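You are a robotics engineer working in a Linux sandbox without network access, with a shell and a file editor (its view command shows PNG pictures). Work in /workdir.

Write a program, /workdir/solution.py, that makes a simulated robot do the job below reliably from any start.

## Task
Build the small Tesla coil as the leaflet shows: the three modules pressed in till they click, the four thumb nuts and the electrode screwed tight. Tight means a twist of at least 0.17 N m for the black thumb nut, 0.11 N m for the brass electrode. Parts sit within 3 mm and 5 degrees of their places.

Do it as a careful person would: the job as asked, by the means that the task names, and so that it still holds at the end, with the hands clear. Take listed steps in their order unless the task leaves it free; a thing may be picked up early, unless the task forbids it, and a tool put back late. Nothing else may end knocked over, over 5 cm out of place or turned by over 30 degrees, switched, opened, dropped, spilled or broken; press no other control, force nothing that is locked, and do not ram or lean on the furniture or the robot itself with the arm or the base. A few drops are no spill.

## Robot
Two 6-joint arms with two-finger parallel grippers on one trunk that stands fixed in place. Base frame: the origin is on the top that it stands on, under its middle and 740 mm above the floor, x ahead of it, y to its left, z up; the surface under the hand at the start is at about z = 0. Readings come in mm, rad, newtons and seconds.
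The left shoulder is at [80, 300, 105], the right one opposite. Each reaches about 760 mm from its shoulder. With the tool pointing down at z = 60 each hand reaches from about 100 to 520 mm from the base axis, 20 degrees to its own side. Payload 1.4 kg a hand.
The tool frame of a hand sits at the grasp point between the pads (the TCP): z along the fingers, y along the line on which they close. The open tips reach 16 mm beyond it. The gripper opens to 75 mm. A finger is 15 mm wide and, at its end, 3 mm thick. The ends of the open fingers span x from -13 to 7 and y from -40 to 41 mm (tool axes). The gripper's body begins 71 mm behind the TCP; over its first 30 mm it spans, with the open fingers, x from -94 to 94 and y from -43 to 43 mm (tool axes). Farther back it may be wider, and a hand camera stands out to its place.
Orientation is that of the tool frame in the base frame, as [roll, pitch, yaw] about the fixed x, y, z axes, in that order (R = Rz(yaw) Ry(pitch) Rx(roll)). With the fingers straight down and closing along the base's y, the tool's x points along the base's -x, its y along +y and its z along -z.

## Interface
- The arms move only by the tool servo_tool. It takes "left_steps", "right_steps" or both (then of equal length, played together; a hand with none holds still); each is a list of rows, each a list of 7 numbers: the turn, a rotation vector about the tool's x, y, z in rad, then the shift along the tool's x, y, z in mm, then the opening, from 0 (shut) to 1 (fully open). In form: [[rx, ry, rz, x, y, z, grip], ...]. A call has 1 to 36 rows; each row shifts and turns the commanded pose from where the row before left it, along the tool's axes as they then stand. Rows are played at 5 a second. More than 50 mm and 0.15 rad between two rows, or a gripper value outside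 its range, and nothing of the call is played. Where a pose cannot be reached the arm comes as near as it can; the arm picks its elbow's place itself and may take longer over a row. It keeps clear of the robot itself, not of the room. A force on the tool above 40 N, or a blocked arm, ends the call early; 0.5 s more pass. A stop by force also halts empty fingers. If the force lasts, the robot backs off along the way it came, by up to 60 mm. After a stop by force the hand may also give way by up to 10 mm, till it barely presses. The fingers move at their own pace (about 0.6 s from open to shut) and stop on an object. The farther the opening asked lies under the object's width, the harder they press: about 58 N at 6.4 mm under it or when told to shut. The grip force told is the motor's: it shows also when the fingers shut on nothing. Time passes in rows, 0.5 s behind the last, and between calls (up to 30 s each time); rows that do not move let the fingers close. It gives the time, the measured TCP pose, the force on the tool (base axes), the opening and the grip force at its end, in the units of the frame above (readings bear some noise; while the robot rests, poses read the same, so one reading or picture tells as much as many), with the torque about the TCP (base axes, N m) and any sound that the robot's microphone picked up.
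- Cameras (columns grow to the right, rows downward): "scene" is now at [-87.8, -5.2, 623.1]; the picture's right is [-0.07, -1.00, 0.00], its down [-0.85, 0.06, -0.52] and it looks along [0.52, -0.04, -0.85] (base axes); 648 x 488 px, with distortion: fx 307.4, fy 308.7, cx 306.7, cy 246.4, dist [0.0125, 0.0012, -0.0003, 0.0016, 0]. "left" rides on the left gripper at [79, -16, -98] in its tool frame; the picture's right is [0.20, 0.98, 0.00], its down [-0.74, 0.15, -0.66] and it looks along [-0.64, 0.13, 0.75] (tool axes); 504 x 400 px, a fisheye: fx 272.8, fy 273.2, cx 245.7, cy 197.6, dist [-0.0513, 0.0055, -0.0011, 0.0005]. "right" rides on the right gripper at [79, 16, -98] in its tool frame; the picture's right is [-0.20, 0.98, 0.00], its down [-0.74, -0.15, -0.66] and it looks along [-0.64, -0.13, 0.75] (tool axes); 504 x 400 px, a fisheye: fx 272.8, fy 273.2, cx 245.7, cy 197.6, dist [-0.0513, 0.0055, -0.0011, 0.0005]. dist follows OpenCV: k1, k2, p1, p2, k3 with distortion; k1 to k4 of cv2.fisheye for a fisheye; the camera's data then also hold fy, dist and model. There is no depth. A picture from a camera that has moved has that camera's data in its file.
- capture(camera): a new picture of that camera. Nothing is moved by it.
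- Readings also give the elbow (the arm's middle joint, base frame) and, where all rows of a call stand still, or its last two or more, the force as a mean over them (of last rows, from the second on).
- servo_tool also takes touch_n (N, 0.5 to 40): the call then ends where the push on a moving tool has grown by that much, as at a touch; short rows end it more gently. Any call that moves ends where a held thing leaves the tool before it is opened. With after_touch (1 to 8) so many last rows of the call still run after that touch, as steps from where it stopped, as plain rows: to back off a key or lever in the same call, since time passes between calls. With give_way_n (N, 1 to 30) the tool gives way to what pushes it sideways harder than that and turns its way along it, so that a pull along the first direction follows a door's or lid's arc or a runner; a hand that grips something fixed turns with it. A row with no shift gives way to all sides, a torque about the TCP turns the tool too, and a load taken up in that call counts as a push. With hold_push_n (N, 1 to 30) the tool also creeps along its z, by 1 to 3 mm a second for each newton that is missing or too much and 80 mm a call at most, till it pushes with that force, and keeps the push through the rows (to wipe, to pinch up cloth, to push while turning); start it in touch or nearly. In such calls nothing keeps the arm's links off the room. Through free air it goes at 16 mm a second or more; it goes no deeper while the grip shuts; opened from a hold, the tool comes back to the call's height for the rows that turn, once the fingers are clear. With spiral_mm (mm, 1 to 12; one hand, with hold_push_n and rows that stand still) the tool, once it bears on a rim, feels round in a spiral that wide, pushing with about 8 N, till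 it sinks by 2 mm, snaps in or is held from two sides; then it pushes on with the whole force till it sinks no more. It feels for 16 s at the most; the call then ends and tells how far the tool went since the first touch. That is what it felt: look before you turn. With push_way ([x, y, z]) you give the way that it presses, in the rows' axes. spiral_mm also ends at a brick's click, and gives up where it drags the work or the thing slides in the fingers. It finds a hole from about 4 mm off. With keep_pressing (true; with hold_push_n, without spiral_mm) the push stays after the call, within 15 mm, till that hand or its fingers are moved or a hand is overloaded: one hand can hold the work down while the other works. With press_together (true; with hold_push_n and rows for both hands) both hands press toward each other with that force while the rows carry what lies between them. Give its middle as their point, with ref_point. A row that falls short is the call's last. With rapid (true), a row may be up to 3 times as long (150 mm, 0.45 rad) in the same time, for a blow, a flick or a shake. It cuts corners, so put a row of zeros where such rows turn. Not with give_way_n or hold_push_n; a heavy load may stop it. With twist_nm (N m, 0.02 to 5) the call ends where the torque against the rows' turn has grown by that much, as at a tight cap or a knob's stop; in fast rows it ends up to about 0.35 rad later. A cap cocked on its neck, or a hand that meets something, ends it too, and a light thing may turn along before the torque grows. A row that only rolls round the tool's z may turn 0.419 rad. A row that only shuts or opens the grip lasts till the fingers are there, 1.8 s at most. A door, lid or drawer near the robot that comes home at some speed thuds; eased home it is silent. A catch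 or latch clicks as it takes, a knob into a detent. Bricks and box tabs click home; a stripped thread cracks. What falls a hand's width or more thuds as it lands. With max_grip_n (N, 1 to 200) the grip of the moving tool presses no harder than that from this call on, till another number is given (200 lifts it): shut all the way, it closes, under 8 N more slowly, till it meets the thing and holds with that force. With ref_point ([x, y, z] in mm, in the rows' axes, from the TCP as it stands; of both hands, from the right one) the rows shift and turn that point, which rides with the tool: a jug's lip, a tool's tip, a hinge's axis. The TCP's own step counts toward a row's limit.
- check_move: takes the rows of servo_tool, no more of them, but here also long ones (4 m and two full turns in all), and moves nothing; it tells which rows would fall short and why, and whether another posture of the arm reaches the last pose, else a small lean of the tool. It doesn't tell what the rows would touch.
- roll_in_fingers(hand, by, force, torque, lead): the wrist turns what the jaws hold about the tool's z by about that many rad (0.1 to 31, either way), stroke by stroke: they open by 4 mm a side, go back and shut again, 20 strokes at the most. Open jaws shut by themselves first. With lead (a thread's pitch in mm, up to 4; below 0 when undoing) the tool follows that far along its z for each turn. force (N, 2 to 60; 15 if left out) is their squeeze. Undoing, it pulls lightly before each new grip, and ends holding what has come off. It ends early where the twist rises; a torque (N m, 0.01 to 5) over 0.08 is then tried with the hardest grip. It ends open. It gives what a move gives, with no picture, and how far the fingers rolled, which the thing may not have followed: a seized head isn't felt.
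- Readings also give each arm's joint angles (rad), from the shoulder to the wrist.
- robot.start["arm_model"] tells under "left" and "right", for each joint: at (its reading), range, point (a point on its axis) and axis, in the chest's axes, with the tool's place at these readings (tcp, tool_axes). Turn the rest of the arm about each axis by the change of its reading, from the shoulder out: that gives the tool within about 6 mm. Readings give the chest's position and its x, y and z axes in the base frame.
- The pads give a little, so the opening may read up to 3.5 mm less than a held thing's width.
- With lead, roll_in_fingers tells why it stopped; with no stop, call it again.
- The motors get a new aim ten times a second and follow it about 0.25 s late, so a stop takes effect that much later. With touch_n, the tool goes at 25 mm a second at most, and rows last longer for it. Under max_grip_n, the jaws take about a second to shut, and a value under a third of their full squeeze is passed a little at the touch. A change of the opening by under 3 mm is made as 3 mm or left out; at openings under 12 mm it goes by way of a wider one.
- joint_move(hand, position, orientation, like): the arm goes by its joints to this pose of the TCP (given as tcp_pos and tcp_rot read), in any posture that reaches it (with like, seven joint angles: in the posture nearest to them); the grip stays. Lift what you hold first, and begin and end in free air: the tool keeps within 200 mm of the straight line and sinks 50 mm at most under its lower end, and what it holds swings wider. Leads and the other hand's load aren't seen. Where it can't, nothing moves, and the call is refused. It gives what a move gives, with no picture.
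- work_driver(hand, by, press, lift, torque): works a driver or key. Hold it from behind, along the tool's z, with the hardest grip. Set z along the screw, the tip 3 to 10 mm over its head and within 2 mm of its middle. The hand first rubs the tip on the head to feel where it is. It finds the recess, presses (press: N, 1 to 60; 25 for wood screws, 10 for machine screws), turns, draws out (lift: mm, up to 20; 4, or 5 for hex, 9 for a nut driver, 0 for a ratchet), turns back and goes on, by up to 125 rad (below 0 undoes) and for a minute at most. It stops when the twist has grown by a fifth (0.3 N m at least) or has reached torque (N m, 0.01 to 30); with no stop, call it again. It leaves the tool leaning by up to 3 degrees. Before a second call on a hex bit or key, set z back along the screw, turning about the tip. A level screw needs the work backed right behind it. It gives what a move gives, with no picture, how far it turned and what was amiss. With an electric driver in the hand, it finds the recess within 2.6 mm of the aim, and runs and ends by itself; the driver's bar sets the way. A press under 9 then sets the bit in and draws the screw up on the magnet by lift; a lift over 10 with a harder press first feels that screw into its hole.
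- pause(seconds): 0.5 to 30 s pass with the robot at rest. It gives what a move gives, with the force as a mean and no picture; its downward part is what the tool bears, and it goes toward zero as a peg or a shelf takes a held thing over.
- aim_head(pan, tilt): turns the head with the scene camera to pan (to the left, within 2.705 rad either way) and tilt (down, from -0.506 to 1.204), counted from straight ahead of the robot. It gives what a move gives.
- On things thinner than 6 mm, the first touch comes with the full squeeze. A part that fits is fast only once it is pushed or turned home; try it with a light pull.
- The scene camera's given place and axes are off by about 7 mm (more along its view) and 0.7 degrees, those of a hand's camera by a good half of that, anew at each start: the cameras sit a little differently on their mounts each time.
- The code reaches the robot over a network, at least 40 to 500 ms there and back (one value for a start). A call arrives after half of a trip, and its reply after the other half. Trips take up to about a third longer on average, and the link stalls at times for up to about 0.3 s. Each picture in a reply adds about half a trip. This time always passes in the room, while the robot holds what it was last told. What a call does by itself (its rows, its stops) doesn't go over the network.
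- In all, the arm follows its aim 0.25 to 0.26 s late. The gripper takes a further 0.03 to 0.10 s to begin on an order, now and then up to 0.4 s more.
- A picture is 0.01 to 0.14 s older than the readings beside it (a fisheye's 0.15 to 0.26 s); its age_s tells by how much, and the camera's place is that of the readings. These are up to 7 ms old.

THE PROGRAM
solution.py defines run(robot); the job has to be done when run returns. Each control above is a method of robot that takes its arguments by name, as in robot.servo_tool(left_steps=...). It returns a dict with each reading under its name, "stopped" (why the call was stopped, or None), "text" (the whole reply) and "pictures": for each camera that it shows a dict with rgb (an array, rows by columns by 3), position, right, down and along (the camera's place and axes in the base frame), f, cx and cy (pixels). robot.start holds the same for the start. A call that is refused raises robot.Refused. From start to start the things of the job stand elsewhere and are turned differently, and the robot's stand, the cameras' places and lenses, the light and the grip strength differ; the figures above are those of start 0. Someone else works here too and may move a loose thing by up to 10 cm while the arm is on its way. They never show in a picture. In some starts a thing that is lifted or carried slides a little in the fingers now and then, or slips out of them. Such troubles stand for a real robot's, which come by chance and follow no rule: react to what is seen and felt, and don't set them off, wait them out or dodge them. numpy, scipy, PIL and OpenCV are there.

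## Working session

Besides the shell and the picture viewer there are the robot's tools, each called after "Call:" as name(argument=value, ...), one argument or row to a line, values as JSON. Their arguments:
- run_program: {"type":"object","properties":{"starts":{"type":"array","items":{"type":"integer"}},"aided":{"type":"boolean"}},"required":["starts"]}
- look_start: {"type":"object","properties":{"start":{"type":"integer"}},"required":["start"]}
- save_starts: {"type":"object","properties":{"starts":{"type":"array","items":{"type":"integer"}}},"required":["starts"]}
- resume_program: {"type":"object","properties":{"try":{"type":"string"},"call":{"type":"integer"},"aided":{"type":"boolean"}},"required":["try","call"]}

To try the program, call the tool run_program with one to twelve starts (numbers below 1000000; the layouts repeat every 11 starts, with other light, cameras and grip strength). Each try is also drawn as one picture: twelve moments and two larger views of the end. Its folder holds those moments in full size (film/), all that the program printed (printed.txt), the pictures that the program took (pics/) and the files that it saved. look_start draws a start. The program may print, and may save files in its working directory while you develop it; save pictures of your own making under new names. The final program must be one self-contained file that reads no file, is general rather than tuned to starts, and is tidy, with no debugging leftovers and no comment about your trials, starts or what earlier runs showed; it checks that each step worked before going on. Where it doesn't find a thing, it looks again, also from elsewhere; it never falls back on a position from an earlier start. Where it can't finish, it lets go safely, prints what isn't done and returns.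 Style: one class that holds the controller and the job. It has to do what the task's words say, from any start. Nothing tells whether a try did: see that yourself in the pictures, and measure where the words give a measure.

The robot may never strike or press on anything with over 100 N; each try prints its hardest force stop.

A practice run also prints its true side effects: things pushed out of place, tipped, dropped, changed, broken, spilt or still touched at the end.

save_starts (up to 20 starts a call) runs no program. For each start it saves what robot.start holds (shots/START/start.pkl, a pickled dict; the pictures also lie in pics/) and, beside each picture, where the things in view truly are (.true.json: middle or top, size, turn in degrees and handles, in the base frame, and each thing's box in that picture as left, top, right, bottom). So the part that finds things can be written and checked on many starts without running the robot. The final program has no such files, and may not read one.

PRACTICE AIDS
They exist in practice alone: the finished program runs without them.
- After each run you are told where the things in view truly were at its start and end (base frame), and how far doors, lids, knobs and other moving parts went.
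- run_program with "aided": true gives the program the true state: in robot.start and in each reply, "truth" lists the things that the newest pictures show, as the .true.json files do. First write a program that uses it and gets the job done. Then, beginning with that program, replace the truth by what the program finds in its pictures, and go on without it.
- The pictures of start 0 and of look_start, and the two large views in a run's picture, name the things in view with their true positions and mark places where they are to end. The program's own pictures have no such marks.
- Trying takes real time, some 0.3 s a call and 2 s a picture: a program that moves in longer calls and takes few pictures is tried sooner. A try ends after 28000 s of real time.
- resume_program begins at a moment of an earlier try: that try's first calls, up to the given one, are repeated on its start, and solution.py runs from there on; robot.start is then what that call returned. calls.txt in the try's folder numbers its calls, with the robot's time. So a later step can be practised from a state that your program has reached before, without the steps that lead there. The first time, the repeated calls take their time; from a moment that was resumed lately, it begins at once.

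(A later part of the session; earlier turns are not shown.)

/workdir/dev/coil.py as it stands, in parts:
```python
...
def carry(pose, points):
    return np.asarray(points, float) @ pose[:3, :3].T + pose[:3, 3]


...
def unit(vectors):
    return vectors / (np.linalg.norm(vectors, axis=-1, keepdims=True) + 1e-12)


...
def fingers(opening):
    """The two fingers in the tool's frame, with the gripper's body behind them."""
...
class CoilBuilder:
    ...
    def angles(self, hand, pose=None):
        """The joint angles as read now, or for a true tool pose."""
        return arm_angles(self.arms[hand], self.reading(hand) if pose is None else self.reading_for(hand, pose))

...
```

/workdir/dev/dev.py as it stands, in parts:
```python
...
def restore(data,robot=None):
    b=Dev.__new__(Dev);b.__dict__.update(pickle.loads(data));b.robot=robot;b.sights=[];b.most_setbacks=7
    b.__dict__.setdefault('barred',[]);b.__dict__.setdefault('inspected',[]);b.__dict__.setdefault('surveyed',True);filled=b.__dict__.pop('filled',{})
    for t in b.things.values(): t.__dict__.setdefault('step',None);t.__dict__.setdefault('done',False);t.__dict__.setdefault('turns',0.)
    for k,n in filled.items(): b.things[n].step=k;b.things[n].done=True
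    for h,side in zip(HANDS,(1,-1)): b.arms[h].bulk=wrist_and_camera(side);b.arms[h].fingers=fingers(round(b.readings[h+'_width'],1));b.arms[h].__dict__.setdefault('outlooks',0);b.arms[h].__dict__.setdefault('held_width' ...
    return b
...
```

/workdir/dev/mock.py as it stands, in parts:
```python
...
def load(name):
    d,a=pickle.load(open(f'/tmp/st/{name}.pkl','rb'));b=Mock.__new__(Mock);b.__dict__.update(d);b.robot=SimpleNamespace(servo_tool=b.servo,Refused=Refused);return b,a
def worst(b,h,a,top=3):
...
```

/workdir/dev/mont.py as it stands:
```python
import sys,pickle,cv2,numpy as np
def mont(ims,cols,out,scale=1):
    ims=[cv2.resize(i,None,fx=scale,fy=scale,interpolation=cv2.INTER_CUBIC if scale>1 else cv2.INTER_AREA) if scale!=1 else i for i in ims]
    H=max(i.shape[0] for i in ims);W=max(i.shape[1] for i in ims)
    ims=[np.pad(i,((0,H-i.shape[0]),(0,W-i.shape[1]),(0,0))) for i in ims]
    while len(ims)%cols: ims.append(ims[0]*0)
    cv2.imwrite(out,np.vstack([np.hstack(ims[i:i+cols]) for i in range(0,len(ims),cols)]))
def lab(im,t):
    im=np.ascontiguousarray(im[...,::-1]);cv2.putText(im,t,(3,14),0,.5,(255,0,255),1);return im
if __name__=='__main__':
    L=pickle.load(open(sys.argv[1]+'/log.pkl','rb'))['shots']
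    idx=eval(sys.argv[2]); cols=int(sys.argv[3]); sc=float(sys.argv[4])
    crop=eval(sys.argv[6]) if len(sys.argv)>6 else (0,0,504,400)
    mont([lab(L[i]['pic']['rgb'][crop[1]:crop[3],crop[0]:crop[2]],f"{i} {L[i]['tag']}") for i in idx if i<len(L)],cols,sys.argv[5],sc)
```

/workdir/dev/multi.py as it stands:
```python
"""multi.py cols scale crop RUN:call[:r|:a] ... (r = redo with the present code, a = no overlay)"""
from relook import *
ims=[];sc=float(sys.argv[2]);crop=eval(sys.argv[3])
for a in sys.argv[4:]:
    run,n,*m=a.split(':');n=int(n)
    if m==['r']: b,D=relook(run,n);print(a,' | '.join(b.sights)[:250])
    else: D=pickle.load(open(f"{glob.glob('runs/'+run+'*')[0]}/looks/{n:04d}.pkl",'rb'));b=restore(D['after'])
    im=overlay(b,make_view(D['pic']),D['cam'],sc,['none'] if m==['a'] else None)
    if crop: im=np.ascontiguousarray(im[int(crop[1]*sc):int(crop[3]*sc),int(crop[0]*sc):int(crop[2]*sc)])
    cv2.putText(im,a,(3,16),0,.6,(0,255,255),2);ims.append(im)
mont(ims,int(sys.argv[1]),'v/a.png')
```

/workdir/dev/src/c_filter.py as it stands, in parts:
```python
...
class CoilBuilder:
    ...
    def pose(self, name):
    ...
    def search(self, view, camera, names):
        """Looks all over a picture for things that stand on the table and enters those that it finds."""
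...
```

View /workdir/v/a.png

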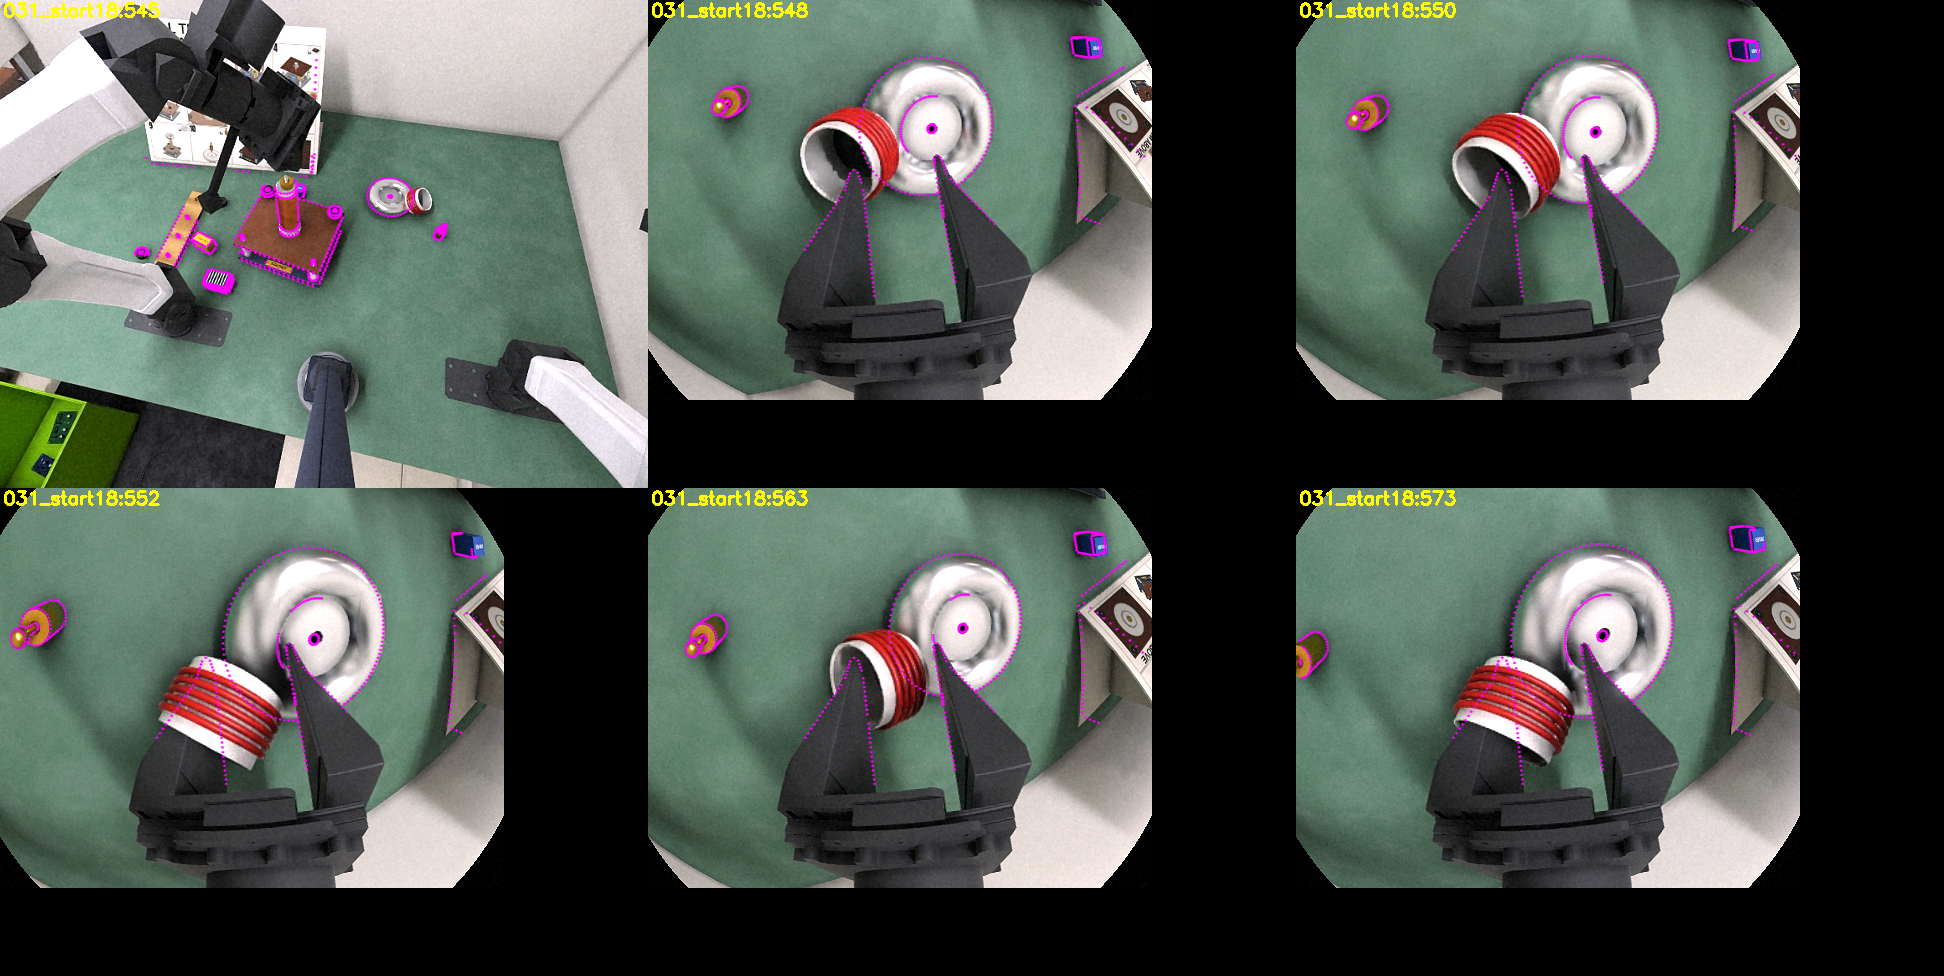

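```bash
cd /workdir; grep -l "slipped" runs/*/printed.txt | head -30; grep -h "slipped" runs/0[12]*/printed.txt runs/030*/printed.txt | cut -c1-150 | head -20; cat dev/dropper.py; cat dev/dev.py
```

```text
runs/020_start1/printed.txt
runs/028_start2/printed.txt
runs/028_start3/printed.txt
runs/031_start13/printed.txt
runs/031_start15/printed.txt
runs/031_start18/printed.txt
runs/031_start19/printed.txt
Setback: the toroid slipped out of the fingers.
Setback: the toroid slipped out of the fingers.
#512 Setback: the collar slipped out of the fingers.
#76 Setback: the bridge slipped out of the fingers.
"""Harness: lets chosen things fall on their way (by opening the fingers) and leaves the rest to the program."""
from dev import *
import re
class Dropper(Dev):
    def setup(s,drops,skip,seed,screwing=False):
        s.drops,s.skip,s.seed,s.fails,s.gone,s.screwing,s.most_setbacks=set(drops),set(skip),seed,{},set(),screwing,99
    def to_do(s): return [x for x in super().to_do() if x.step not in s.skip]
    def missing(s): return [n for n in super().missing() if n not in s.gone]
    def screw(s,seat):
        if s.screwing: return super().screw(seat)
        s.things[s.on_seat(seat)].done=True
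    def report(s,t):
        super().report(t)
        if t.startswith('Setback') and s.to_do() and sys._getframe(1).f_locals.get('action')==s.advance:
            k=s.to_do()[0].step;s.fails[k]=s.fails.get(k,0)+1
            if s.fails[k]>=4:
                s.skip.add(k);s.gone|=set(s.missing());s.log('GIVE UP',k);print('GIVE UP',k)
                if k in(3,4,5,6,7,13): s.skip|={7,8,9,10,11,12,13,14,15,16} if k<8 else {14,15,16}
    def command(s,control,**a):
        for h in HANDS:
            rows=a.get(h+'_steps');n=s.arms[h].held;todo=s.to_do()
            if rows and n and todo and todo[0].step in s.drops and sys._getframe(2).f_code.co_name=='travel' and len(rows)>4:
                s.drops.remove(todo[0].step);k=int(np.clip(np.random.default_rng([s.seed,todo[0].step]).integers(4,12),2,len(rows)-3))
                rows=[list(r) for r in rows[:k+2]]+[[0.]*6+[0.]]
                for r in rows[k:k+2]: r[6]=min(1,(s.readings[h+'_width']+12)/75)
                rows.insert(k+2,[0.]*6+[rows[k][6]]);a[h+'_steps']=rows;s.log('DROP',n,'row',k)
        return super().command(control,**a)
    def recognise(s,name,shots,spot):
        t=time.time();super().recognise(name,shots,spot)
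        s.log('RECOG',name,f(spot,0),'lost' if s.things[name].lost else (f(carry(s.pose(name),s.body(name).middle),0),'z',f(s.pose(name)[:3,2],2)),f'{time.time()-t:.0f}s','TRUE',[(t[0],t[2].get('tilt')) for t in truth(s,kind_of(name))])
def start_number(): return int(re.search(r'start(\d+)',os.getcwd()).group(1))
"""Development wrapper: logging, overlays, checkpoints."""
import sys,os,pickle,time,copy,traceback
sys.path.insert(0,'/workdir/dev')
import coil
from coil import *
from tdet import overlay,NM
np.set_printoptions(precision=1,suppress=True,linewidth=200)
def f(v,d=1): return '['+' '.join(f'{x:.{d}f}' for x in v)+']'
def g6(s): return f(s[:3])+f(np.degrees(s[3:]))
class Cap(BaseException): pass
class Spy:
    calls,minutes=1200,80
    def __init__(s,robot,n=0): s.r=robot;s.n=n;s.start=robot.start;s.Refused=robot.Refused;s.pic=None;s.truth=None;s.t0=time.time()
    def __getattr__(s,k):
        fn=getattr(s.r,k)
        def call(**a):
            if s.n>s.calls or time.time()-s.t0>60*s.minutes: raise Cap('cap')
            s.n+=1;r=fn(**a)
            if k=='capture': s.pic=r['pictures'][a['camera']];s.truth=r.get('truth')
            return r
        return call
class Dev(CoilBuilder):
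    most_setbacks=7
    def log(s,*a):
        with open('log.txt','a') as o: print(f'#{s.robot.n} t{s.readings["time_s"]:.0f}',*a,file=o)
    def command(s,control,**a):
        hs=[h for h in HANDS if h+'_steps' in a or a.get('hand')==h];before={h:s.reading(h) for h in hs}
        try: return super().command(control,**a)
        finally:
          r=s.robot.last if hasattr(type(s.robot),'last') else s.readings
          for h in hs:
            want=before[h]
            for row in a.get(h+'_steps',[]): want=want@frame(row[3:6],row[:3])
            opts={k:v for k,v in a.items() if 'steps' not in k and k not in('push_way','hand')}
            odd=[k for k in r if not k.startswith(('left_','right_')) and k not in('text','pictures','truth','time_s','chest position','chest axes','head pan, tilt','arm_model')]
            extra={k[-22:]:(r[k][:110] if isinstance(r[k],str) else r[k]) for k in odd if not k.startswith('stopped in') and 'joints allow' not in k and r[k] is not None}
            s.log(control[:5],h[0],len(a.get(h+'_steps',[])),opts or '','d',g6(gap(s.reading(h),before[h])),'miss',f(gap(s.reading(h),want)[:3]),'F',f(r[h+'_force'],0),'M',f(r[h+'_moment'],2),'w',r[h+'_width'],'g',r[h+'_grasp_force'],extra or '')
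          s.readings={k:v for k,v in s.readings.items() if k not in odd}
    def capture(s,camera):
        v=super().capture(camera);s.cur=(v,camera);s.sights=[];s.before=s.state()
        return v
    def state(s):
        d={k:v for k,v in s.__dict__.items() if k not in('robot','cur','before','sights')}
        d['readings']={k:v for k,v in d['readings'].items() if k not in('pictures','text','truth')}
        d['arms']={h:SimpleNamespace(**{k:v for k,v in a.__dict__.items() if k not in('slope','key','pose','fingers','bulk')}) for h,a in d['arms'].items()}
        return pickle.dumps(d)
    def fit(s,view,camera,name,*a):
        t=super().fit(view,camera,name,*a)
        if t is not None: s.sights.append(f"{name[:3]}{name[-1] if name[-1].isdigit() else ''}{'~W' if a else ''}{'' if t.good else '!NO'} m{t.match:.2f} f{t.fill:.2f} n{t.count:.0f} s{t.strain:.1f} {f(t.step[:3])}{f(np.degrees(t.step[3:])) if len(s.sights)<4 else ''}")
        return t
    def keep(s,names=()):
        v,cam=s.cur;os.makedirs('looks',exist_ok=True)
        pickle.dump(dict(state=s.before,pic=s.robot.pic,cam=cam,names=names,after=s.state(),truth=s.robot.truth),open(f'looks/{s.robot.n:04d}.pkl','wb'))
        s.log('LOOK',cam,*names,':',' | '.join(s.sights))
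    def study(s,view,camera,*names):
        r=super().study(view,camera,*names);s.keep(names);return r
    def check_table(s):
        super().check_table();s.sights=[x for x in s.sights if 'NO' in x];s.keep()
    def search_missing(s,view,camera):
        m=s.missing();r=super().search_missing(view,camera)
        if m: s.sights=[];s.keep();s.log('SEARCH missing',s.missing(),'found',[(n,f(s.pose(n)[:3,3],0)) for n in m if n not in s.missing()] if len(m)<5 else '')
    def plan(s,*a,**k):
        t=time.time();p=super().plan(*a,**k)
        s.log('PLAN',a[0],p and (p.hand,f'{p.cost:.1f}','lean',round(np.degrees(np.arccos(-p.grip.tool[2,2]))),'w',p.grip.width,f(np.degrees(s.angles(p.hand,p.take@p.grip.tool)),0),f(np.degrees(s.angles(p.hand,p.put@p.grip.tool)),0)),f'{time.time()-t:.1f}s');return p
    def report(s,text):
        s.log(text);print(f'#{s.robot.n}',text)
        if text.startswith('Setback'):
            s.most_setbacks-=1
            if s.most_setbacks<0: raise Cap('setbacks')
    def lower(s,hand,seat):
        n=s.arms[hand].held;o=f(s.offset(n,seat));r=super().lower(hand,seat);s.log('LOWER',n,o,'->',f(s.offset(n,seat)),'tilt',f(np.degrees(turn_of(inverse(s.seat_pose(seat))@spun_like(n,s.pose(n),s.seat_pose(seat))))),r);return r
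    def plan_strokes(s,*a):
        p=super().plan_strokes(*a);s.log('STROKES',a[0],p.hand,'lean',round(np.degrees(np.arccos(-p.grip.tool[2,2]))),f(np.degrees(p.spins[[0,-1]]),0));return p
    def done(s,what,seat):
        n=s.on_seat(seat);tr=''
        if n and s.robot.truth: tr=sorted(truth(s,kind_of(n)),key=lambda t:np.linalg.norm(t[0][:2]-s.pose(n)[:2,3]))[:1]
        s.checkpoint(f"{what} {seat.step} {n} {f(s.offset(n,seat))} real {(time.time()-s.robot.t0)/60:.1f}min {tr}")
    def fill(s,seat): super().fill(seat);s.done('fill',seat)
    def screw(s,seat): super().screw(seat);s.done('screw',seat)
    def checkpoint(s,tag):
        open(f'ck_{s.robot.n}.pkl','wb').write(s.state());s.log('=====',tag)
    def go(s,fn=None):
        try: (fn or s.build)()
        except Cap as c: print('CAP',c);s.log('CAP',c)
        print(f'calls {s.robot.n} sim {s.readings["time_s"]:.0f}s real {(time.time()-s.robot.t0)/60:.1f}min')
def restore(data,robot=None):
    b=Dev.__new__(Dev);b.__dict__.update(pickle.loads(data));b.robot=robot;b.sights=[];b.most_setbacks=7
    b.__dict__.setdefault('barred',[]);b.__dict__.setdefault('inspected',[]);b.__dict__.setdefault('surveyed',True);filled=b.__dict__.pop('filled',{})
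    for t in b.things.values(): t.__dict__.setdefault('step',None);t.__dict__.setdefault('done',False);t.__dict__.setdefault('turns',0.)
    for k,n in filled.items(): b.things[n].step=k;b.things[n].done=True
    for h,side in zip(HANDS,(1,-1)): b.arms[h].bulk=wrist_and_camera(side);b.arms[h].fingers=fingers(round(b.readings[h+'_width'],1));b.arms[h].__dict__.setdefault('outlooks',0);b.arms[h].__dict__.setdefault('held_width',18)
    return b
def begin(robot,resume=None):
    if resume is None: return Dev(Spy(robot))
    ck=f'/workdir/runs/{resume[0]}/ck_{resume[1]}.pkl'
    b=restore(open(ck,'rb').read() if os.path.exists(ck) else pickle.load(open(f'/workdir/runs/{resume[0]}/looks/{resume[1]:04d}.pkl','rb'))['after'],Spy(robot,resume[1]))
    b.readings.update({k:v for k,v in robot.start.items() if k.startswith(('left_','right_','time'))});return b

def truth(b,kind):
    return [(t['centre'],t.get('yaw'),{k:v for k,v in t.items() if k not in('name','centre','yaw','size','box')}) for t in b.robot.truth or [] if NM.get(t['name'])==kind]
def tail(n=30,w=260):
    print(''.join(l[:w].rstrip()+'\n' for l in open('log.txt').readlines()[-n:]))
```

```bash
cd /workdir; cat dev/tright.py; cat dev/mock.py; cat dev/relook.py
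```

```text
"""Righting plans for the drop cases of run 029, played on the mock robot."""
from drops import *
from mock import *
for i,c in enumerate(cases()):
    if i not in eval(sys.argv[1]) or not c.close or abs(c.truth[0][2]['tilt'])<20: continue
    P=f'/tmp/case{i}.pkl'
    if not os.path.exists(P):
        b,v,cam=look(c,c.n);T=np.array(c.truth[0][0]);S=min(b.traces(v,cam,c.name),key=lambda s:np.linalg.norm(s-T));shots=[]
        for n in c.close:
            b,v,cam=look(c,n);shots.append(b.shot(v,cam,KINDS[kind_of(c.name)].colour))
        b.recognise(c.name,shots,S);open(P,'wb').write(b.state())
    b=restore(open(P,'rb').read());b.__class__=Mock;b.n=b.t=b.pics=0;b.out=[];b.k=i;b.left=0;b.robot=SimpleNamespace(servo_tool=b.servo,Refused=Refused)
    p=b.pose(c.name);print(i,c.name,b.things[c.name].lost,f(carry(p,b.body(c.name).middle)),'up',f(p[2,:3],2),c.truth[0][0],c.truth[0][2]['tilt'],end=' ')
    seat=next(s for s in SEATS if s.kind==kind_of(c.name))
    if c.name=='secondary': seat=SEATS[3]._replace(kind='secondary',entry=90)
    with suppress(Cap): b.attempt(b.fill,seat)
    print(' '.join(b.out),flush=True)
"""Flow test on the true layouts with an ideal robot and no pictures."""
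import sys; sys.path.insert(0,'/workdir/dev')
from layouts import *
class Refused(Exception): pass
class Mock(CoilBuilder):
    def capture(s,c): s.n+=1;s.t+=1.3;s.pics+=1
    def study(s,v,c,*names): return {n:True for n in names}
    def check_table(s): s.capture(0)
    def search_missing(s,v,c): pass
    def raise_hands(s): pass
    def place(s,h,seat,m): s.seat=seat;s.out.append(seat.kind[:3]+h[0].upper()+('' if seat.parent else '*'));super().place(h,seat,m)
    def take(s,p): s.w=p.grip.width;super().take(p)
    def steady(s,h,n): w=s.w;s.w=37.5;s.dump('steady',h,n);super().steady(h,n);s.w=w;s.out.append(f(np.degrees(s.angles(h)),0))
    def turn_tight(s,n,seat,p): s.w=p.grip.width;s.cur=(n,seat);s.out.append(f'{p.hand[0]}{np.degrees(p.spins[0]-p.spins[-1]):.0f}');super().turn_tight(n,seat,p)
    def report(s,t):
        s.out.append('\n   '+t)
        if t.startswith('Setback'):
            s.left-=1
            if s.left<0: raise Cap()
    def dump(s,tag,*a):
        d={k:v for k,v in s.__dict__.items() if k not in('robot',)};pickle.dump((d,a),open(f'/tmp/st/{s.k}_{s.n}_{tag}.pkl','wb'));s.out.append(f'<{s.k}_{s.n}_{tag}>')
    def travel(s,h,p):
        t=time.time()
        try: super().travel(h,p)
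        except RuntimeError: s.dump('travel',h,p);raise
        if time.time()-t>4: s.out.append(f'(travel {time.time()-t:.0f}s)')
    def plan_stopover(s,n,seat):
        t=time.time();r=super().plan_stopover(n,seat)
        if not r: s.dump('plan',n,seat)
        if time.time()-t>4: s.out.append(f'(stop {time.time()-t:.0f}s)')
        return r
    def plan_righting(s,n,seat):
        t=time.time();p=super().plan_righting(n,seat)
        if not p: s.dump('right',n,seat)
        else:
            L=lambda T:f'{np.degrees(np.arccos(-T[2,2]))*-np.sign(T[2,0]):.0f}'
            s.out.append(f'[{time.time()-t:.0f}s c{p.cost:.1f} w{p.grip.width:.0f} {L(p.take@p.grip.tool)}>{L(p.put@p.grip.tool)} z{p.put[2,2]:.0f}]')
        return p
    def servo(s,**a):
        s.n+=1;r={'stopped':None}
        for h in HANDS:
            rows=a.get(h+'_steps')
            if not rows: continue
            assert len(rows)<=36
            p=s.reading(h);k=3 if a.get('rapid') else 1;s.t+=0.9+0.2*len(rows)
            for row in rows:
                assert np.linalg.norm(row[3:6])<=50*k and np.linalg.norm(row[:3])<=0.15*k,row
                p=p@frame(row[3:6],row[:3])
                if joint_room(s.arms[h],arm_angles(s.arms[h],p))<-0.01: s.out.append(f'!LIM{np.argmin(np.minimum(s.arms[h].high-arm_angles(s.arms[h],p),arm_angles(s.arms[h],p)-s.arms[h].low))+1}:{sys._getframe(4).f_code.co_name}:{np.degrees(joint_room(s.arms[h],arm_angles(s.arms[h],p))):.0f}')
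            if 'hold_push_n' in a:
                p=raised(p,-(s.offset(s.arms[h].held,s.seat)[2]-s.seat.thread));r['heard']='snap'
            if 'twist_nm' in a and s.offset(*s.cur)[2]<=0.01: r['stopped']='torque'
            r[h+'_tcp_pos']=p[:3,3];r[h+'_tcp_rot']=Rotation.from_matrix(p[:3,:3]).as_euler('xyz');r[h+'_moment']=[0,0,0]
            r[h+'_width']=rows[-1][6]*75 or (s.readings[h+'_width'] if s.arms[h].held else s.w-1.5)
        return r
def mock(k):
    b=layout(k);b.__class__=Mock;b.n=b.t=b.pics=0;b.out=[];b.k=k;b.left=0;b.robot=SimpleNamespace(servo_tool=b.servo,Refused=Refused);return b
def load(name):
    d,a=pickle.load(open(f'/tmp/st/{name}.pkl','rb'));b=Mock.__new__(Mock);b.__dict__.update(d);b.robot=SimpleNamespace(servo_tool=b.servo,Refused=Refused);return b,a
def worst(b,h,a,top=3):
    arm=b.arms[h];t=arm_links(arm,a)[-1];col,up,fo,wr=b.arm_bodies(h,a);o=HANDS[h=='left']
    mv={'fingers':(fingers(round(b.readings[h+'_width'] if arm.held else max(arm.opening,b.readings[h+'_width']))),t),'bulk':(arm.bulk,t)}
    if arm.held: mv['load']=(b.body(arm.held),t@b.things[arm.held].local)
    R=[(round(distance_between(*m,*x,60),1),km,ko) for km,m in mv.items() for ko,x in(('col',col),('up',up))];mv.update(fore=fo,wrist=wr,upper=up)
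    ob={k:(b.body(k),b.pose(k),0) for k in b.parts()+[o+' fingers'] if k!=arm.held};ob.update(mast=(MAST,np.eye(4),5),table=(TABLE_TOP,np.eye(4),0))
    ob.update({'o'+k:(*x,20) for k,x in zip(('col','up','fore','wrist','bulk'),b.arm_bodies(o)+[(b.arms[o].bulk,b.pose(o))])})
    R+=[(round(distance_between(*m,*x[:2],80)-x[2],1),km,ko) for km,m in mv.items() for ko,x in ob.items()]
    return ' '.join(f'{d}:{a}/{c}' for d,a,c in sorted(R)[:top])
if __name__=='__main__':
  for k in eval(sys.argv[1]):
    b=mock(k);t=time.time()
    with suppress(Cap): b.build()
    print(k,f'calls {b.n} pics {b.pics} sim {b.t:.0f} cpu {time.time()-t:.0f}',' '.join(b.out),flush=True)
"""relook.py RUN "[calls]" cols scale crop: redo looks offline with the present code"""
from dev import *
from mont import mont
import glob
def relook(run,n):
    D=pickle.load(open(f"{glob.glob('runs/'+run+'*')[0]}/looks/{n:04d}.pkl",'rb'));b=restore(D['state'],Spy(SimpleNamespace(start=None,Refused=None,capture=lambda camera:{'pictures':{camera:D['pic']}})))
    Dev.keep=lambda s,names=():None;b.look(D['cam'],*D['names']);return b,D
if __name__=='__main__':
    ims=[];sc=float(sys.argv[4]);crop=eval(sys.argv[5]) if len(sys.argv)>5 else None
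    for n in eval(sys.argv[2]):
        b,D=relook(sys.argv[1],n);print(n,' | '.join(b.sights)[:330]);im=overlay(b,b.cur[0],D['cam'],sc)
        if crop: im=np.ascontiguousarray(im[int(crop[1]*sc):int(crop[3]*sc),int(crop[0]*sc):int(crop[2]*sc)])
        cv2.putText(im,f'{n}',(3,16),0,.6,(0,255,255),2);ims.append(im)
    mont(ims,int(sys.argv[3]),'v/a.png')
```

```bash
cd /workdir; bash dev/rg.sh 031_start13 140 172 190; cat dev/rg.sh; cat dev/tphant.py
```

```text
#140 t440 servo r 1 {'max_grip_n': 200} d [0.6 0.3 -1.3][-0.1 -0.2 -0.3] miss [0.6 0.3 -1.3] F [-0 -2 1] M [0.03 0.00 0.00] w 29.3 g 55.2 
#141 t441 servo r 2  d [-0.8 -1.3 37.0][-0.2 0.1 0.1] miss [-1.1 -1.0 -1.9] F [-0 2 -2] M [0.05 0.02 0.03] w 29.3 g 56.3 
#141 t441 DROP bridge row 4
#142 t445 servo r 8  d [82.6 -36.9 61.1][5.2 -3.4 0.1] miss [0.8 1.6 1.1] F [2 4 1] M [-0.03 -0.01 0.00] w 0.0 g 30.5 
#142 t445 Setback: the bridge slipped out of the fingers.
#143 t446 servo r 3  d [0.3 -0.5 26.2][0.4 0.1 -0.0] miss [0.2 -0.3 1.2] F [-1 -2 -1] M [-0.01 -0.02 0.01] w 13.9 g 0.2 
#144 t453 servo r 30  d [75.0 -355.3 261.9][41.1 -49.0 -66.5] miss [0.5 -2.0 -3.3] F [1 2 1] M [-0.04 -0.01 -0.06] w 13.9 g 0.0 
#146 t460 servo l 29  d [-11.3 -235.0 -319.7][-40.2 73.1 49.6] miss [2.1 -0.5 2.8] F [-0 1 1] M [-0.03 0.01 -0.03] w 13.9 g 0.0 
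#147 t460 LOOK left : lef m0.75 f0.00 n124 s0.3 [-0.0 -0.0 -0.0][0.0 0.0 0.0] | bas m0.61 f0.94 n319 s1.2 [-0.7 0.0 -0.7][0.1 0.1 0.1] | rac m0.66 f0.93 n83 s1.0 [0.3 -0.1 -0.4][-0.1 -0.1 -0
#148 t467 servo l 30  d [0.5 -1.2 -9.9][-6.5 -4.3 -178.8] miss [0.4 0.8 -2.2] F [2 -3 1] M [-0.01 0.00 0.01] w 13.9 g 0.0 
#149 t467 LOOK left : lef m0.64 f0.02 n118 s0.2 [-0.0 0.0 0.0][-0.0 -0.0 0.0] | rac m0.45 f0.92 n84 s1.0 [-0.1 -0.5 0.4][-0.0 0.0 -0.2] | bas m0.61 f0.90 n365 s0.9 [0.2 0.2 0.2][-0.0 0.1 0.1
#149 t467 RECOG bridge [267 69 15] ('[258 68 15]', 'z', '[0.49 0.87 0.00]') 38s TRUE [([258.0, 68.0, 15.0], 90)]
#149 t467 LOOK left : 
#149 t467 SEARCH missing [] found [('bridge', '[248 52 15]')]
#150 t467 LOOK scene : 
#150 t467 PLAN bridge ('left', '2.2', 'lean', 54, 'w', 46, '[-35 8 108 60 38 85]', '[27 24 118 80 40 -32]') 0.7s
#151 t501 servo l 9  d [-5.8 6.8 -16.4][-32.4 16.2 0.5] miss [-1.5 1.1 0.7] F [3 -2 0] M [0.04 0.00 0.05] w 67.6 g 0.1 
#152 t501 LOOK left bridge : lef m0.84 f0.00 n137 s0.3 [0.0 0.0 0.0][0.0 -0.0 -0.0] | bri m0.73 f0.69 n295 s1.4 [0.2 -1.8 -1.3][0.0 0.1 0.0] | rac m0.70 f0.91 n51 s1.0 [-0.2 -1.1 -0.1][-0.1 
#153 t503 servo l 2 {'touch_n': 15} d [2.1 -3.5 -15.9][-0.9 -0.4 -0.0] miss [0.4 -0.7 0.1] F [-0 0 1] M [0.05 0.02 0.01] w 67.6 g 0.0 
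#154 t503 LOOK left bridge : lef m0.75 f0.00 n135 s0.2 [0.0 0.0 0.0][-0.0 0.0 -0.0] | bri m0.78 f0.76 n439 s1.2 [-0.2 -0.7 -0.5][-0.0 0.0 0.2] | rac m0.74 f0.91 n83 s1.3 [-0.2 -0.4 -0.1][-0.
#155 t506 servo l 3 {'touch_n': 15} d [-1.9 0.1 -36.5][0.0 0.7 0.8] miss [-1.0 0.3 1.0] F [-0 0 2] M [0.02 0.02 -0.01] w 67.6 g 0.0 
#156 t506 LOOK left bridge : lef m0.59 f0.00 n71 s0.3 [0.0 0.0 -0.0][0.0 0.0 0.0] | bri m0.73 f0.84 n352 s0.8 [-0.3 -0.0 0.4][-0.0 -0.0 -0.0] | rac m0.69 f0.88 n219 s2.0 [-0.3 -0.3 -0.5][-0.
#157 t508 servo l 1 {'max_grip_n': 200} d [0.2 0.3 -0.8][0.1 0.3 0.1] miss [0.2 0.3 -0.8] F [2 -1 1] M [0.08 -0.04 0.01] w 45.5 g 55.9 
#158 t509 servo l 3  d [0.9 -1.6 47.6][-0.1 -0.0 -0.2] miss [0.6 -1.9 -3.3] F [-0 -0 -2] M [-0.01 -0.04 -0.01] w 45.5 g 56.1 
#159 t519 servo l 36  d [-19.5 165.6 10.2][33.3 107.7 116.6] miss [0.1 -0.3 1.9] F [2 1 0] M [-0.05 0.05 0.04] w 45.5 g 56.2 
#160 t521 servo l 5  d [-11.8 7.4 -22.4][0.9 23.5 16.1] miss [-0.6 -0.6 -0.2] F [0 0 1] M [-0.04 0.01 0.01] w 45.5 g 55.1 
#161 t521 LOOK left bridge : bri m0.73 f0.69 n379 s0.9 [-0.1 0.7 0.3][-0.3 0.1 -0.2] | rac m0.75 f0.92 n144 s2.9 [-0.3 0.1 -3.3][0.3 0.4 0.4] | ins2 m0.70 f0.93 n123 s0.7 [0.2 0.0 -0.1][-0.1
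#162 t523 servo l 4  d [0.2 -1.2 -6.0][-1.2 2.0 1.4] miss [-0.2 -1.2 12.1] F [-2 7 18] M [2.03 -0.89 0.47] w 45.5 g 55.7 
#163 t524 servo l 4  d [-1.1 -0.3 -1.7][-0.8 0.5 0.0] miss [-1.3 -1.5 10.3] F [-4 14 31] M [3.54 -1.44 0.94] w 45.5 g 56.0 
#164 t526 servo l 5  d [-1.3 -1.7 4.6][-0.0 0.3 0.0] miss [-2.6 -3.2 14.9] F [-1 4 10] M [1.11 -0.48 0.33] w 45.5 g 56.6 { row 5 (left hand): the force on the tool passed its limit at 48 N (
#164 t526 Setback: the left hand met something.
#165 t527 servo l 2  d [1.0 0.2 15.0][1.4 -1.2 -0.5] miss [1.0 0.1 -10.0] F [0 1 -2] M [0.01 -0.03 0.01] w 45.5 g 55.6 {'stops so far': '1, the hardest at 48 N'}
#166 t529 servo l 4  d [26.6 64.0 -13.9][0.9 -0.4 13.7] miss [-3.3 0.3 1.9] F [-1 -0 0] M [0.01 0.01 0.05] w 45.5 g 56.0 {'stops so far': '1, the hardest at 48 N'}
#167 t529 LOOK left bridge : bri m0.71 f0.69 n384 s0.4 [0.0 0.2 0.1][0.2 0.0 -0.1] | rac m0.73 f0.92 n122 s3.4 [1.3 1.8 -3.0][0.4 0.1 0.3] | ins2 m0.46 f0.93 n48 s0.6 [0.2 -0.1 0.1][0.0 0.1 
#168 t531 servo l 4  d [3.3 -0.5 -2.9][-2.0 1.5 0.4] miss [-1.1 -1.5 14.4] F [-8 10 22] M [2.81 -0.47 1.17] w 45.5 g 55.9 {'stops so far': '1, the hardest at 48 N'}
#169 t532 servo l 5  d [-1.7 -0.4 -4.6][0.2 -0.8 -0.1] miss [-2.8 -1.9 9.7] F [-8 12 33] M [4.11 -0.55 1.08] w 45.5 g 56.0 {'stops so far': '1, the hardest at 48 N'}
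#170 t534 servo l 4  d [-0.9 -3.4 6.2][-0.1 1.3 0.1] miss [-3.7 -5.2 15.9] F [-4 2 11] M [1.18 -0.20 0.37] w 45.5 g 55.3 { row 4 (left hand): the force on the tool passed its limit at 47 N (
#170 t534 Setback: the left hand met something.
#170 t534 GIVE UP 2
#171 t535 servo l 2  d [2.8 2.1 14.5][1.5 -1.4 -0.2] miss [2.8 2.0 -10.5] F [0 1 -3] M [-0.02 -0.08 0.03] w 45.5 g 55.8 {'stops so far': '2, the hardest at 48 N'}
#172 t536 servo l 2  d [0.6 33.3 -16.4][1.2 -0.7 0.0] miss [0.0 0.3 -0.1] F [-2 -3 0] M [0.03 -0.03 0.03] w 45.5 g 55.5 {'stops so far': '2, the hardest at 48 N'}
#!/bin/bash
# rg.sh RUN from to [width] [exclude]
awk -v a=$2 -v b=$3 '{n=substr($1,2)+0; if(n>=a&&n<=b) print}' /workdir/runs/$1/log.txt | grep -v "${5:-zzzz}" | sed "s/; the commanded pose.*//; s/'stopped': 'stopped in//" | cut -c1-${4:-250}
from drops import *
import coil
for i,c in enumerate(cases()):
    if i not in eval(sys.argv[1]) or not c.close or i in (5,13,9,12,6,15,18): continue
    T=np.array(c.truth[0][0]);o=[];L=[look(c,n) for n in c.close];b=L[-1][0]
    near=min([b.pose(n)[:3,3] for n in ('base','rack')]+[np.zeros(3),np.array((60,-300,0)),np.array((60,300,0))],key=lambda p:np.linalg.norm(p-T));S=T+unit((near-T)*(1,1,0))*55
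    for name in ['nut 4','insulator 4','collar','electrode']+(['bridge'] if i in(4,10,14,20) else []):
        shots=[bb.shot(v,cam,KINDS[kind_of(name)].colour) for bb,v,cam in L];got=[]
        def spy(h,key=None,**k):
            if isinstance(h,list) and h and isinstance(h[0],tuple) and len(h[0])==4: got.extend(h)
            return max(h,key=key,**k)
        coil.max=lambda *a,**k: spy(*a,**k) if len(a)==1 and 'key' in k else max(*a,**k)
        b.recognise(name,shots,S);w,m,p,l=max(got,key=lambda h:h[0]);o.append(f'{name[:3]} w{w:.0f} m{m:.2f} c{cover(shots,b.body(name),p,np.zeros(6))[0]:.2f} d{np.linalg.norm(p[:2,3]-T[:2]):.0f}')
    print(i,c.name,' | '.join(o),flush=True)
```

```bash
cd /workdir; cat > /tmp/q.py <<'E'
import sys; sys.path.insert(0,'/workdir/dev')
from mock import *
import glob,re
L=open('runs/031_start13/log.txt').read().split('\n')
for n in (161,167,173,179,185,191,197):
    P=f'runs/031_start13/looks/{n:04d}.pkl'
    if not os.path.exists(P): continue
    b=restore(pickle.load(open(P,'rb'))['after']);T=b.pose('left')
    l=[x for x in L if x.startswith(f'#{n+2} ')][0]
    if 'F [' not in l: continue
    F=np.array(re.search(r'F \[(.*?)\]',l).group(1).split(),float);M=np.array(re.search(r' M \[(.*?)\]',l).group(1).split(),float)
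    r=np.cross(F,M)/(F@F)*1000
    print(n,'tcp',f(T[:3,3]),'lean',np.degrees(np.arccos(-T[2,2])).round(),'x up',T[2,0].round(2),'F',F,'r',f(r),'tool r',f(T[:3,:3].T@r),'dir',f(T[:3,:3].T@unit(F),2))
    print('   bulk low',carry(T,b.arms['left'].bulk.corners)[...,2].min(1).round(),'fingers',carry(T,b.arms['left'].fingers.corners)[...,2].min(1).round(),worst(b,'left',b.angles('left'),4))
E
python3 /tmp/q.py; python3 dev/multi.py 2 1.2 None 031_start13:161 031_start13:150:a; ls runs/031_start13/film | head -20
```

```text
161 tcp [231.0 244.4 55.1] lean 53.0 x up 0.8 F [-4. 14. 31.] r [49.3 96.8 -37.3] tool r [-93.5 -22.8 -62.6] dir [0.51 0.20 -0.84]
   bulk low [159. 110.] fingers [34. 39. 34. 34. 38. 33. 33.] 20.5:load/nut 2 29.0:fingers/nut 2 30.9:load/table 31.0:fingers/table
167 tcp [255.8 303.6 54.1] lean 54.0 x up 0.81 F [-8. 12. 33.] r [24.0 111.2 -34.6] tool r [-93.4 -24.4 -69.5] dir [0.54 0.22 -0.81]
   bulk low [157. 108.] fingers [34. 37. 32. 32. 37. 33. 33.] 29.5:load/table 30.4:fingers/table 36.4:wrist/table 44.5:bulk/table
173 tcp [261.2 334.9 50.4] lean 53.0 x up 0.8 F [ 2. 13. 30.] r [-9.0 107.5 -46.0] tool r [-101.4 7.8 -58.4] dir [0.49 -0.06 -0.87]
   bulk low [154. 105.] fingers [32. 34. 30. 30. 34. 30. 30.] 26.4:load/table 28.3:fingers/table 34.7:wrist/table 43.1:bulk/table
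179 tcp [259.8 335.7 53.5] lean 54.0 x up 0.81 F [-2. 15. 30.] r [4.8 99.2 -49.3] tool r [-98.2 -5.6 -51.2] dir [0.46 0.06 -0.89]
   bulk low [157. 107.] fingers [33. 37. 32. 32. 37. 32. 32.] 29.2:load/table 29.9:fingers/table 34.6:wrist/table 44.1:bulk/table
185 tcp [259.4 334.2 53.2] lean 54.0 x up 0.81 F [-4. 11. 32.] r [11.8 107.2 -35.4] tool r [-91.4 -12.6 -66.1] dir [0.57 0.12 -0.81]
   bulk low [156. 106.] fingers [32. 36. 31. 31. 36. 31. 31.] 28.7:load/table 29.3:fingers/table 33.8:wrist/table 43.3:bulk/table
191 tcp [259.6 334.1 53.2] lean 54.0 x up 0.81 F [-7. 12. 32.] r [23.8 109.1 -35.7] tool r [-93.0 -24.3 -67.1] dir [0.54 0.20 -0.82]
   bulk low [156. 107.] fingers [33. 36. 31. 31. 36. 32. 32.] 29.2:load/table 30.0:fingers/table 35.1:wrist/table 44.3:bulk/table
197 tcp [259.0 334.9 53.9] lean 54.0 x up 0.81 F [-2. 19. 34.] r [9.1 95.2 -52.7] tool r [-98.6 -9.5 -45.8] dir [0.42 0.05 -0.91]
   bulk low [157. 108.] fingers [34. 37. 32. 32. 37. 32. 32.] 30.1:load/table 30.8:fingers/table 36.2:wrist/table 45.4:bulk/table
00_0s.png
01_38s.png
02_81s.png
03_100s.png
04_130s.png
05_175s.png
06_250s.png
07_335s.png
08_453s.png
09_552s.png
10_648s.png
11_726s.png
```

View /workdir/v/a.png

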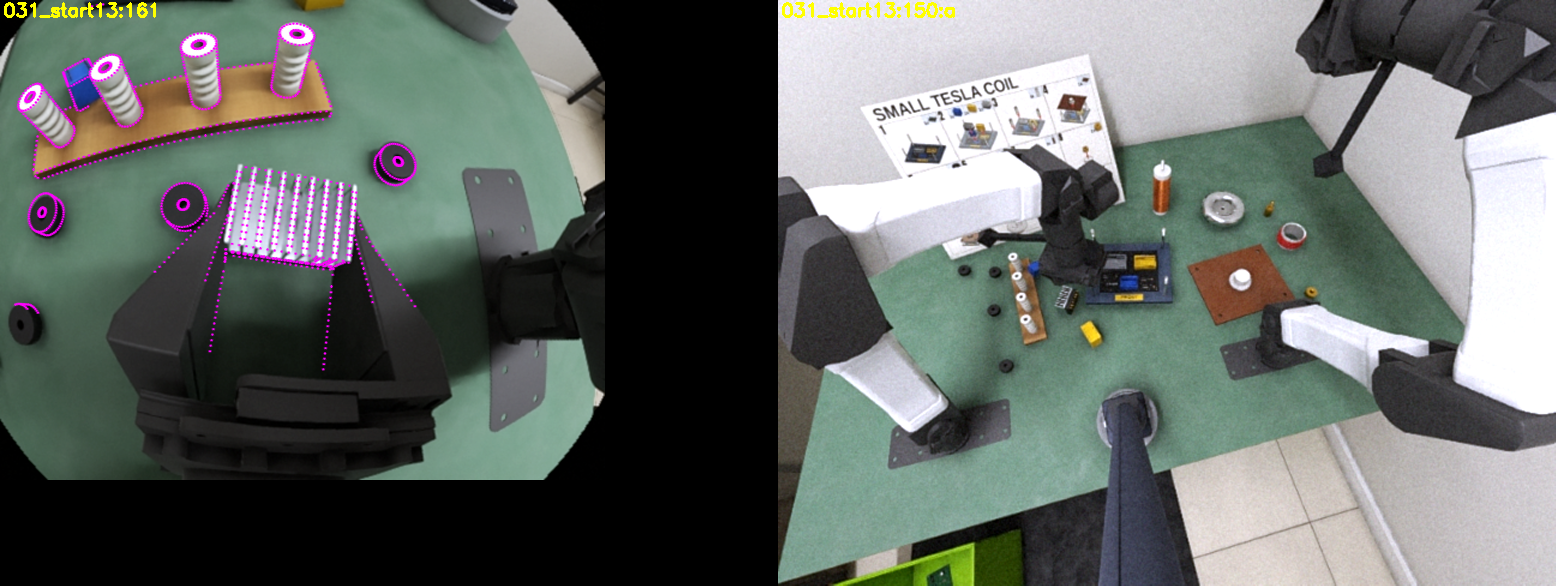

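```bash
cd /workdir; python3 -c "
import cv2,numpy as np
ims=[cv2.imread('runs/031_start13/film/'+n) for n in ('09_552s.png','10_648s.png')];print(ims[0].shape)
cv2.imwrite('v/a.png',np.hstack([cv2.resize(i,None,fx=1.4,fy=1.4) for i in ims]))"; grep -n "t55[0-4]\|t64[6-9]" runs/031_start13/log.txt | cut -c1-150
```

```text
(400, 640, 3)
257:#184 t550 servo l 1  d [0.3 1.9 -13.8][0.5 -0.0 -0.2] miss [-1.0 -0.8 2.0] F [2 1 -1] M [-0.02 0.05 0.00] w 45.5 g 55.8 {'stops so far': '4, the h
258:#185 t550 LOOK left bridge : bri m0.68 f0.68 n385 s0.1 [-0.0 0.0 -0.0][0.1 0.0 -0.0] | rac m0.76 f0.94 n89 s0.8 [-0.1 -0.3 -0.6][0.1 0.0 -0.0] | i
259:#186 t552 servo l 4  d [0.7 -0.4 -2.6][-1.7 0.4 0.4] miss [-0.1 -0.8 13.8] F [-6 8 19] M [2.32 -0.36 0.71] w 45.5 g 55.5 {'stops so far': '4, the 
260:#187 t554 servo l 4  d [-1.1 0.0 -3.0][-0.5 0.2 -0.1] miss [-1.2 -0.8 10.7] F [-4 11 32] M [3.84 -0.29 0.40] w 45.5 g 55.7 {'stops so far': '4, th
355:#266 t646 servo l 2  d [-0.4 -1.6 -14.0][0.3 -0.3 -0.4] miss [-1.3 -1.8 2.2] F [1 2 -1] M [-0.06 0.02 -0.03] w 45.5 g 56.0 {'stops so far': '17, t
356:#267 t646 LOOK left bridge : bri m0.68 f0.68 n384 s0.1 [-0.0 -0.0 -0.0][0.0 0.0 -0.0] | rac m0.75 f0.94 n91 s0.8 [-0.3 -0.5 -0.1][0.0 0.0 -0.0] | 
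357:#268 t648 servo l 4  d [-0.3 -0.8 -3.6][-2.0 0.5 0.3] miss [-1.3 -1.9 12.8] F [-6 10 23] M [2.94 -0.33 0.76] w 45.5 g 55.8 {'stops so far': '17, t
358:#269 t649 servo l 4  d [-0.1 -0.4 -3.4][0.4 0.2 -0.0] miss [-1.4 -2.3 9.4] F [-9 10 28] M [3.37 -0.63 1.44] w 45.5 g 55.6 {'stops so far': '17, th
```

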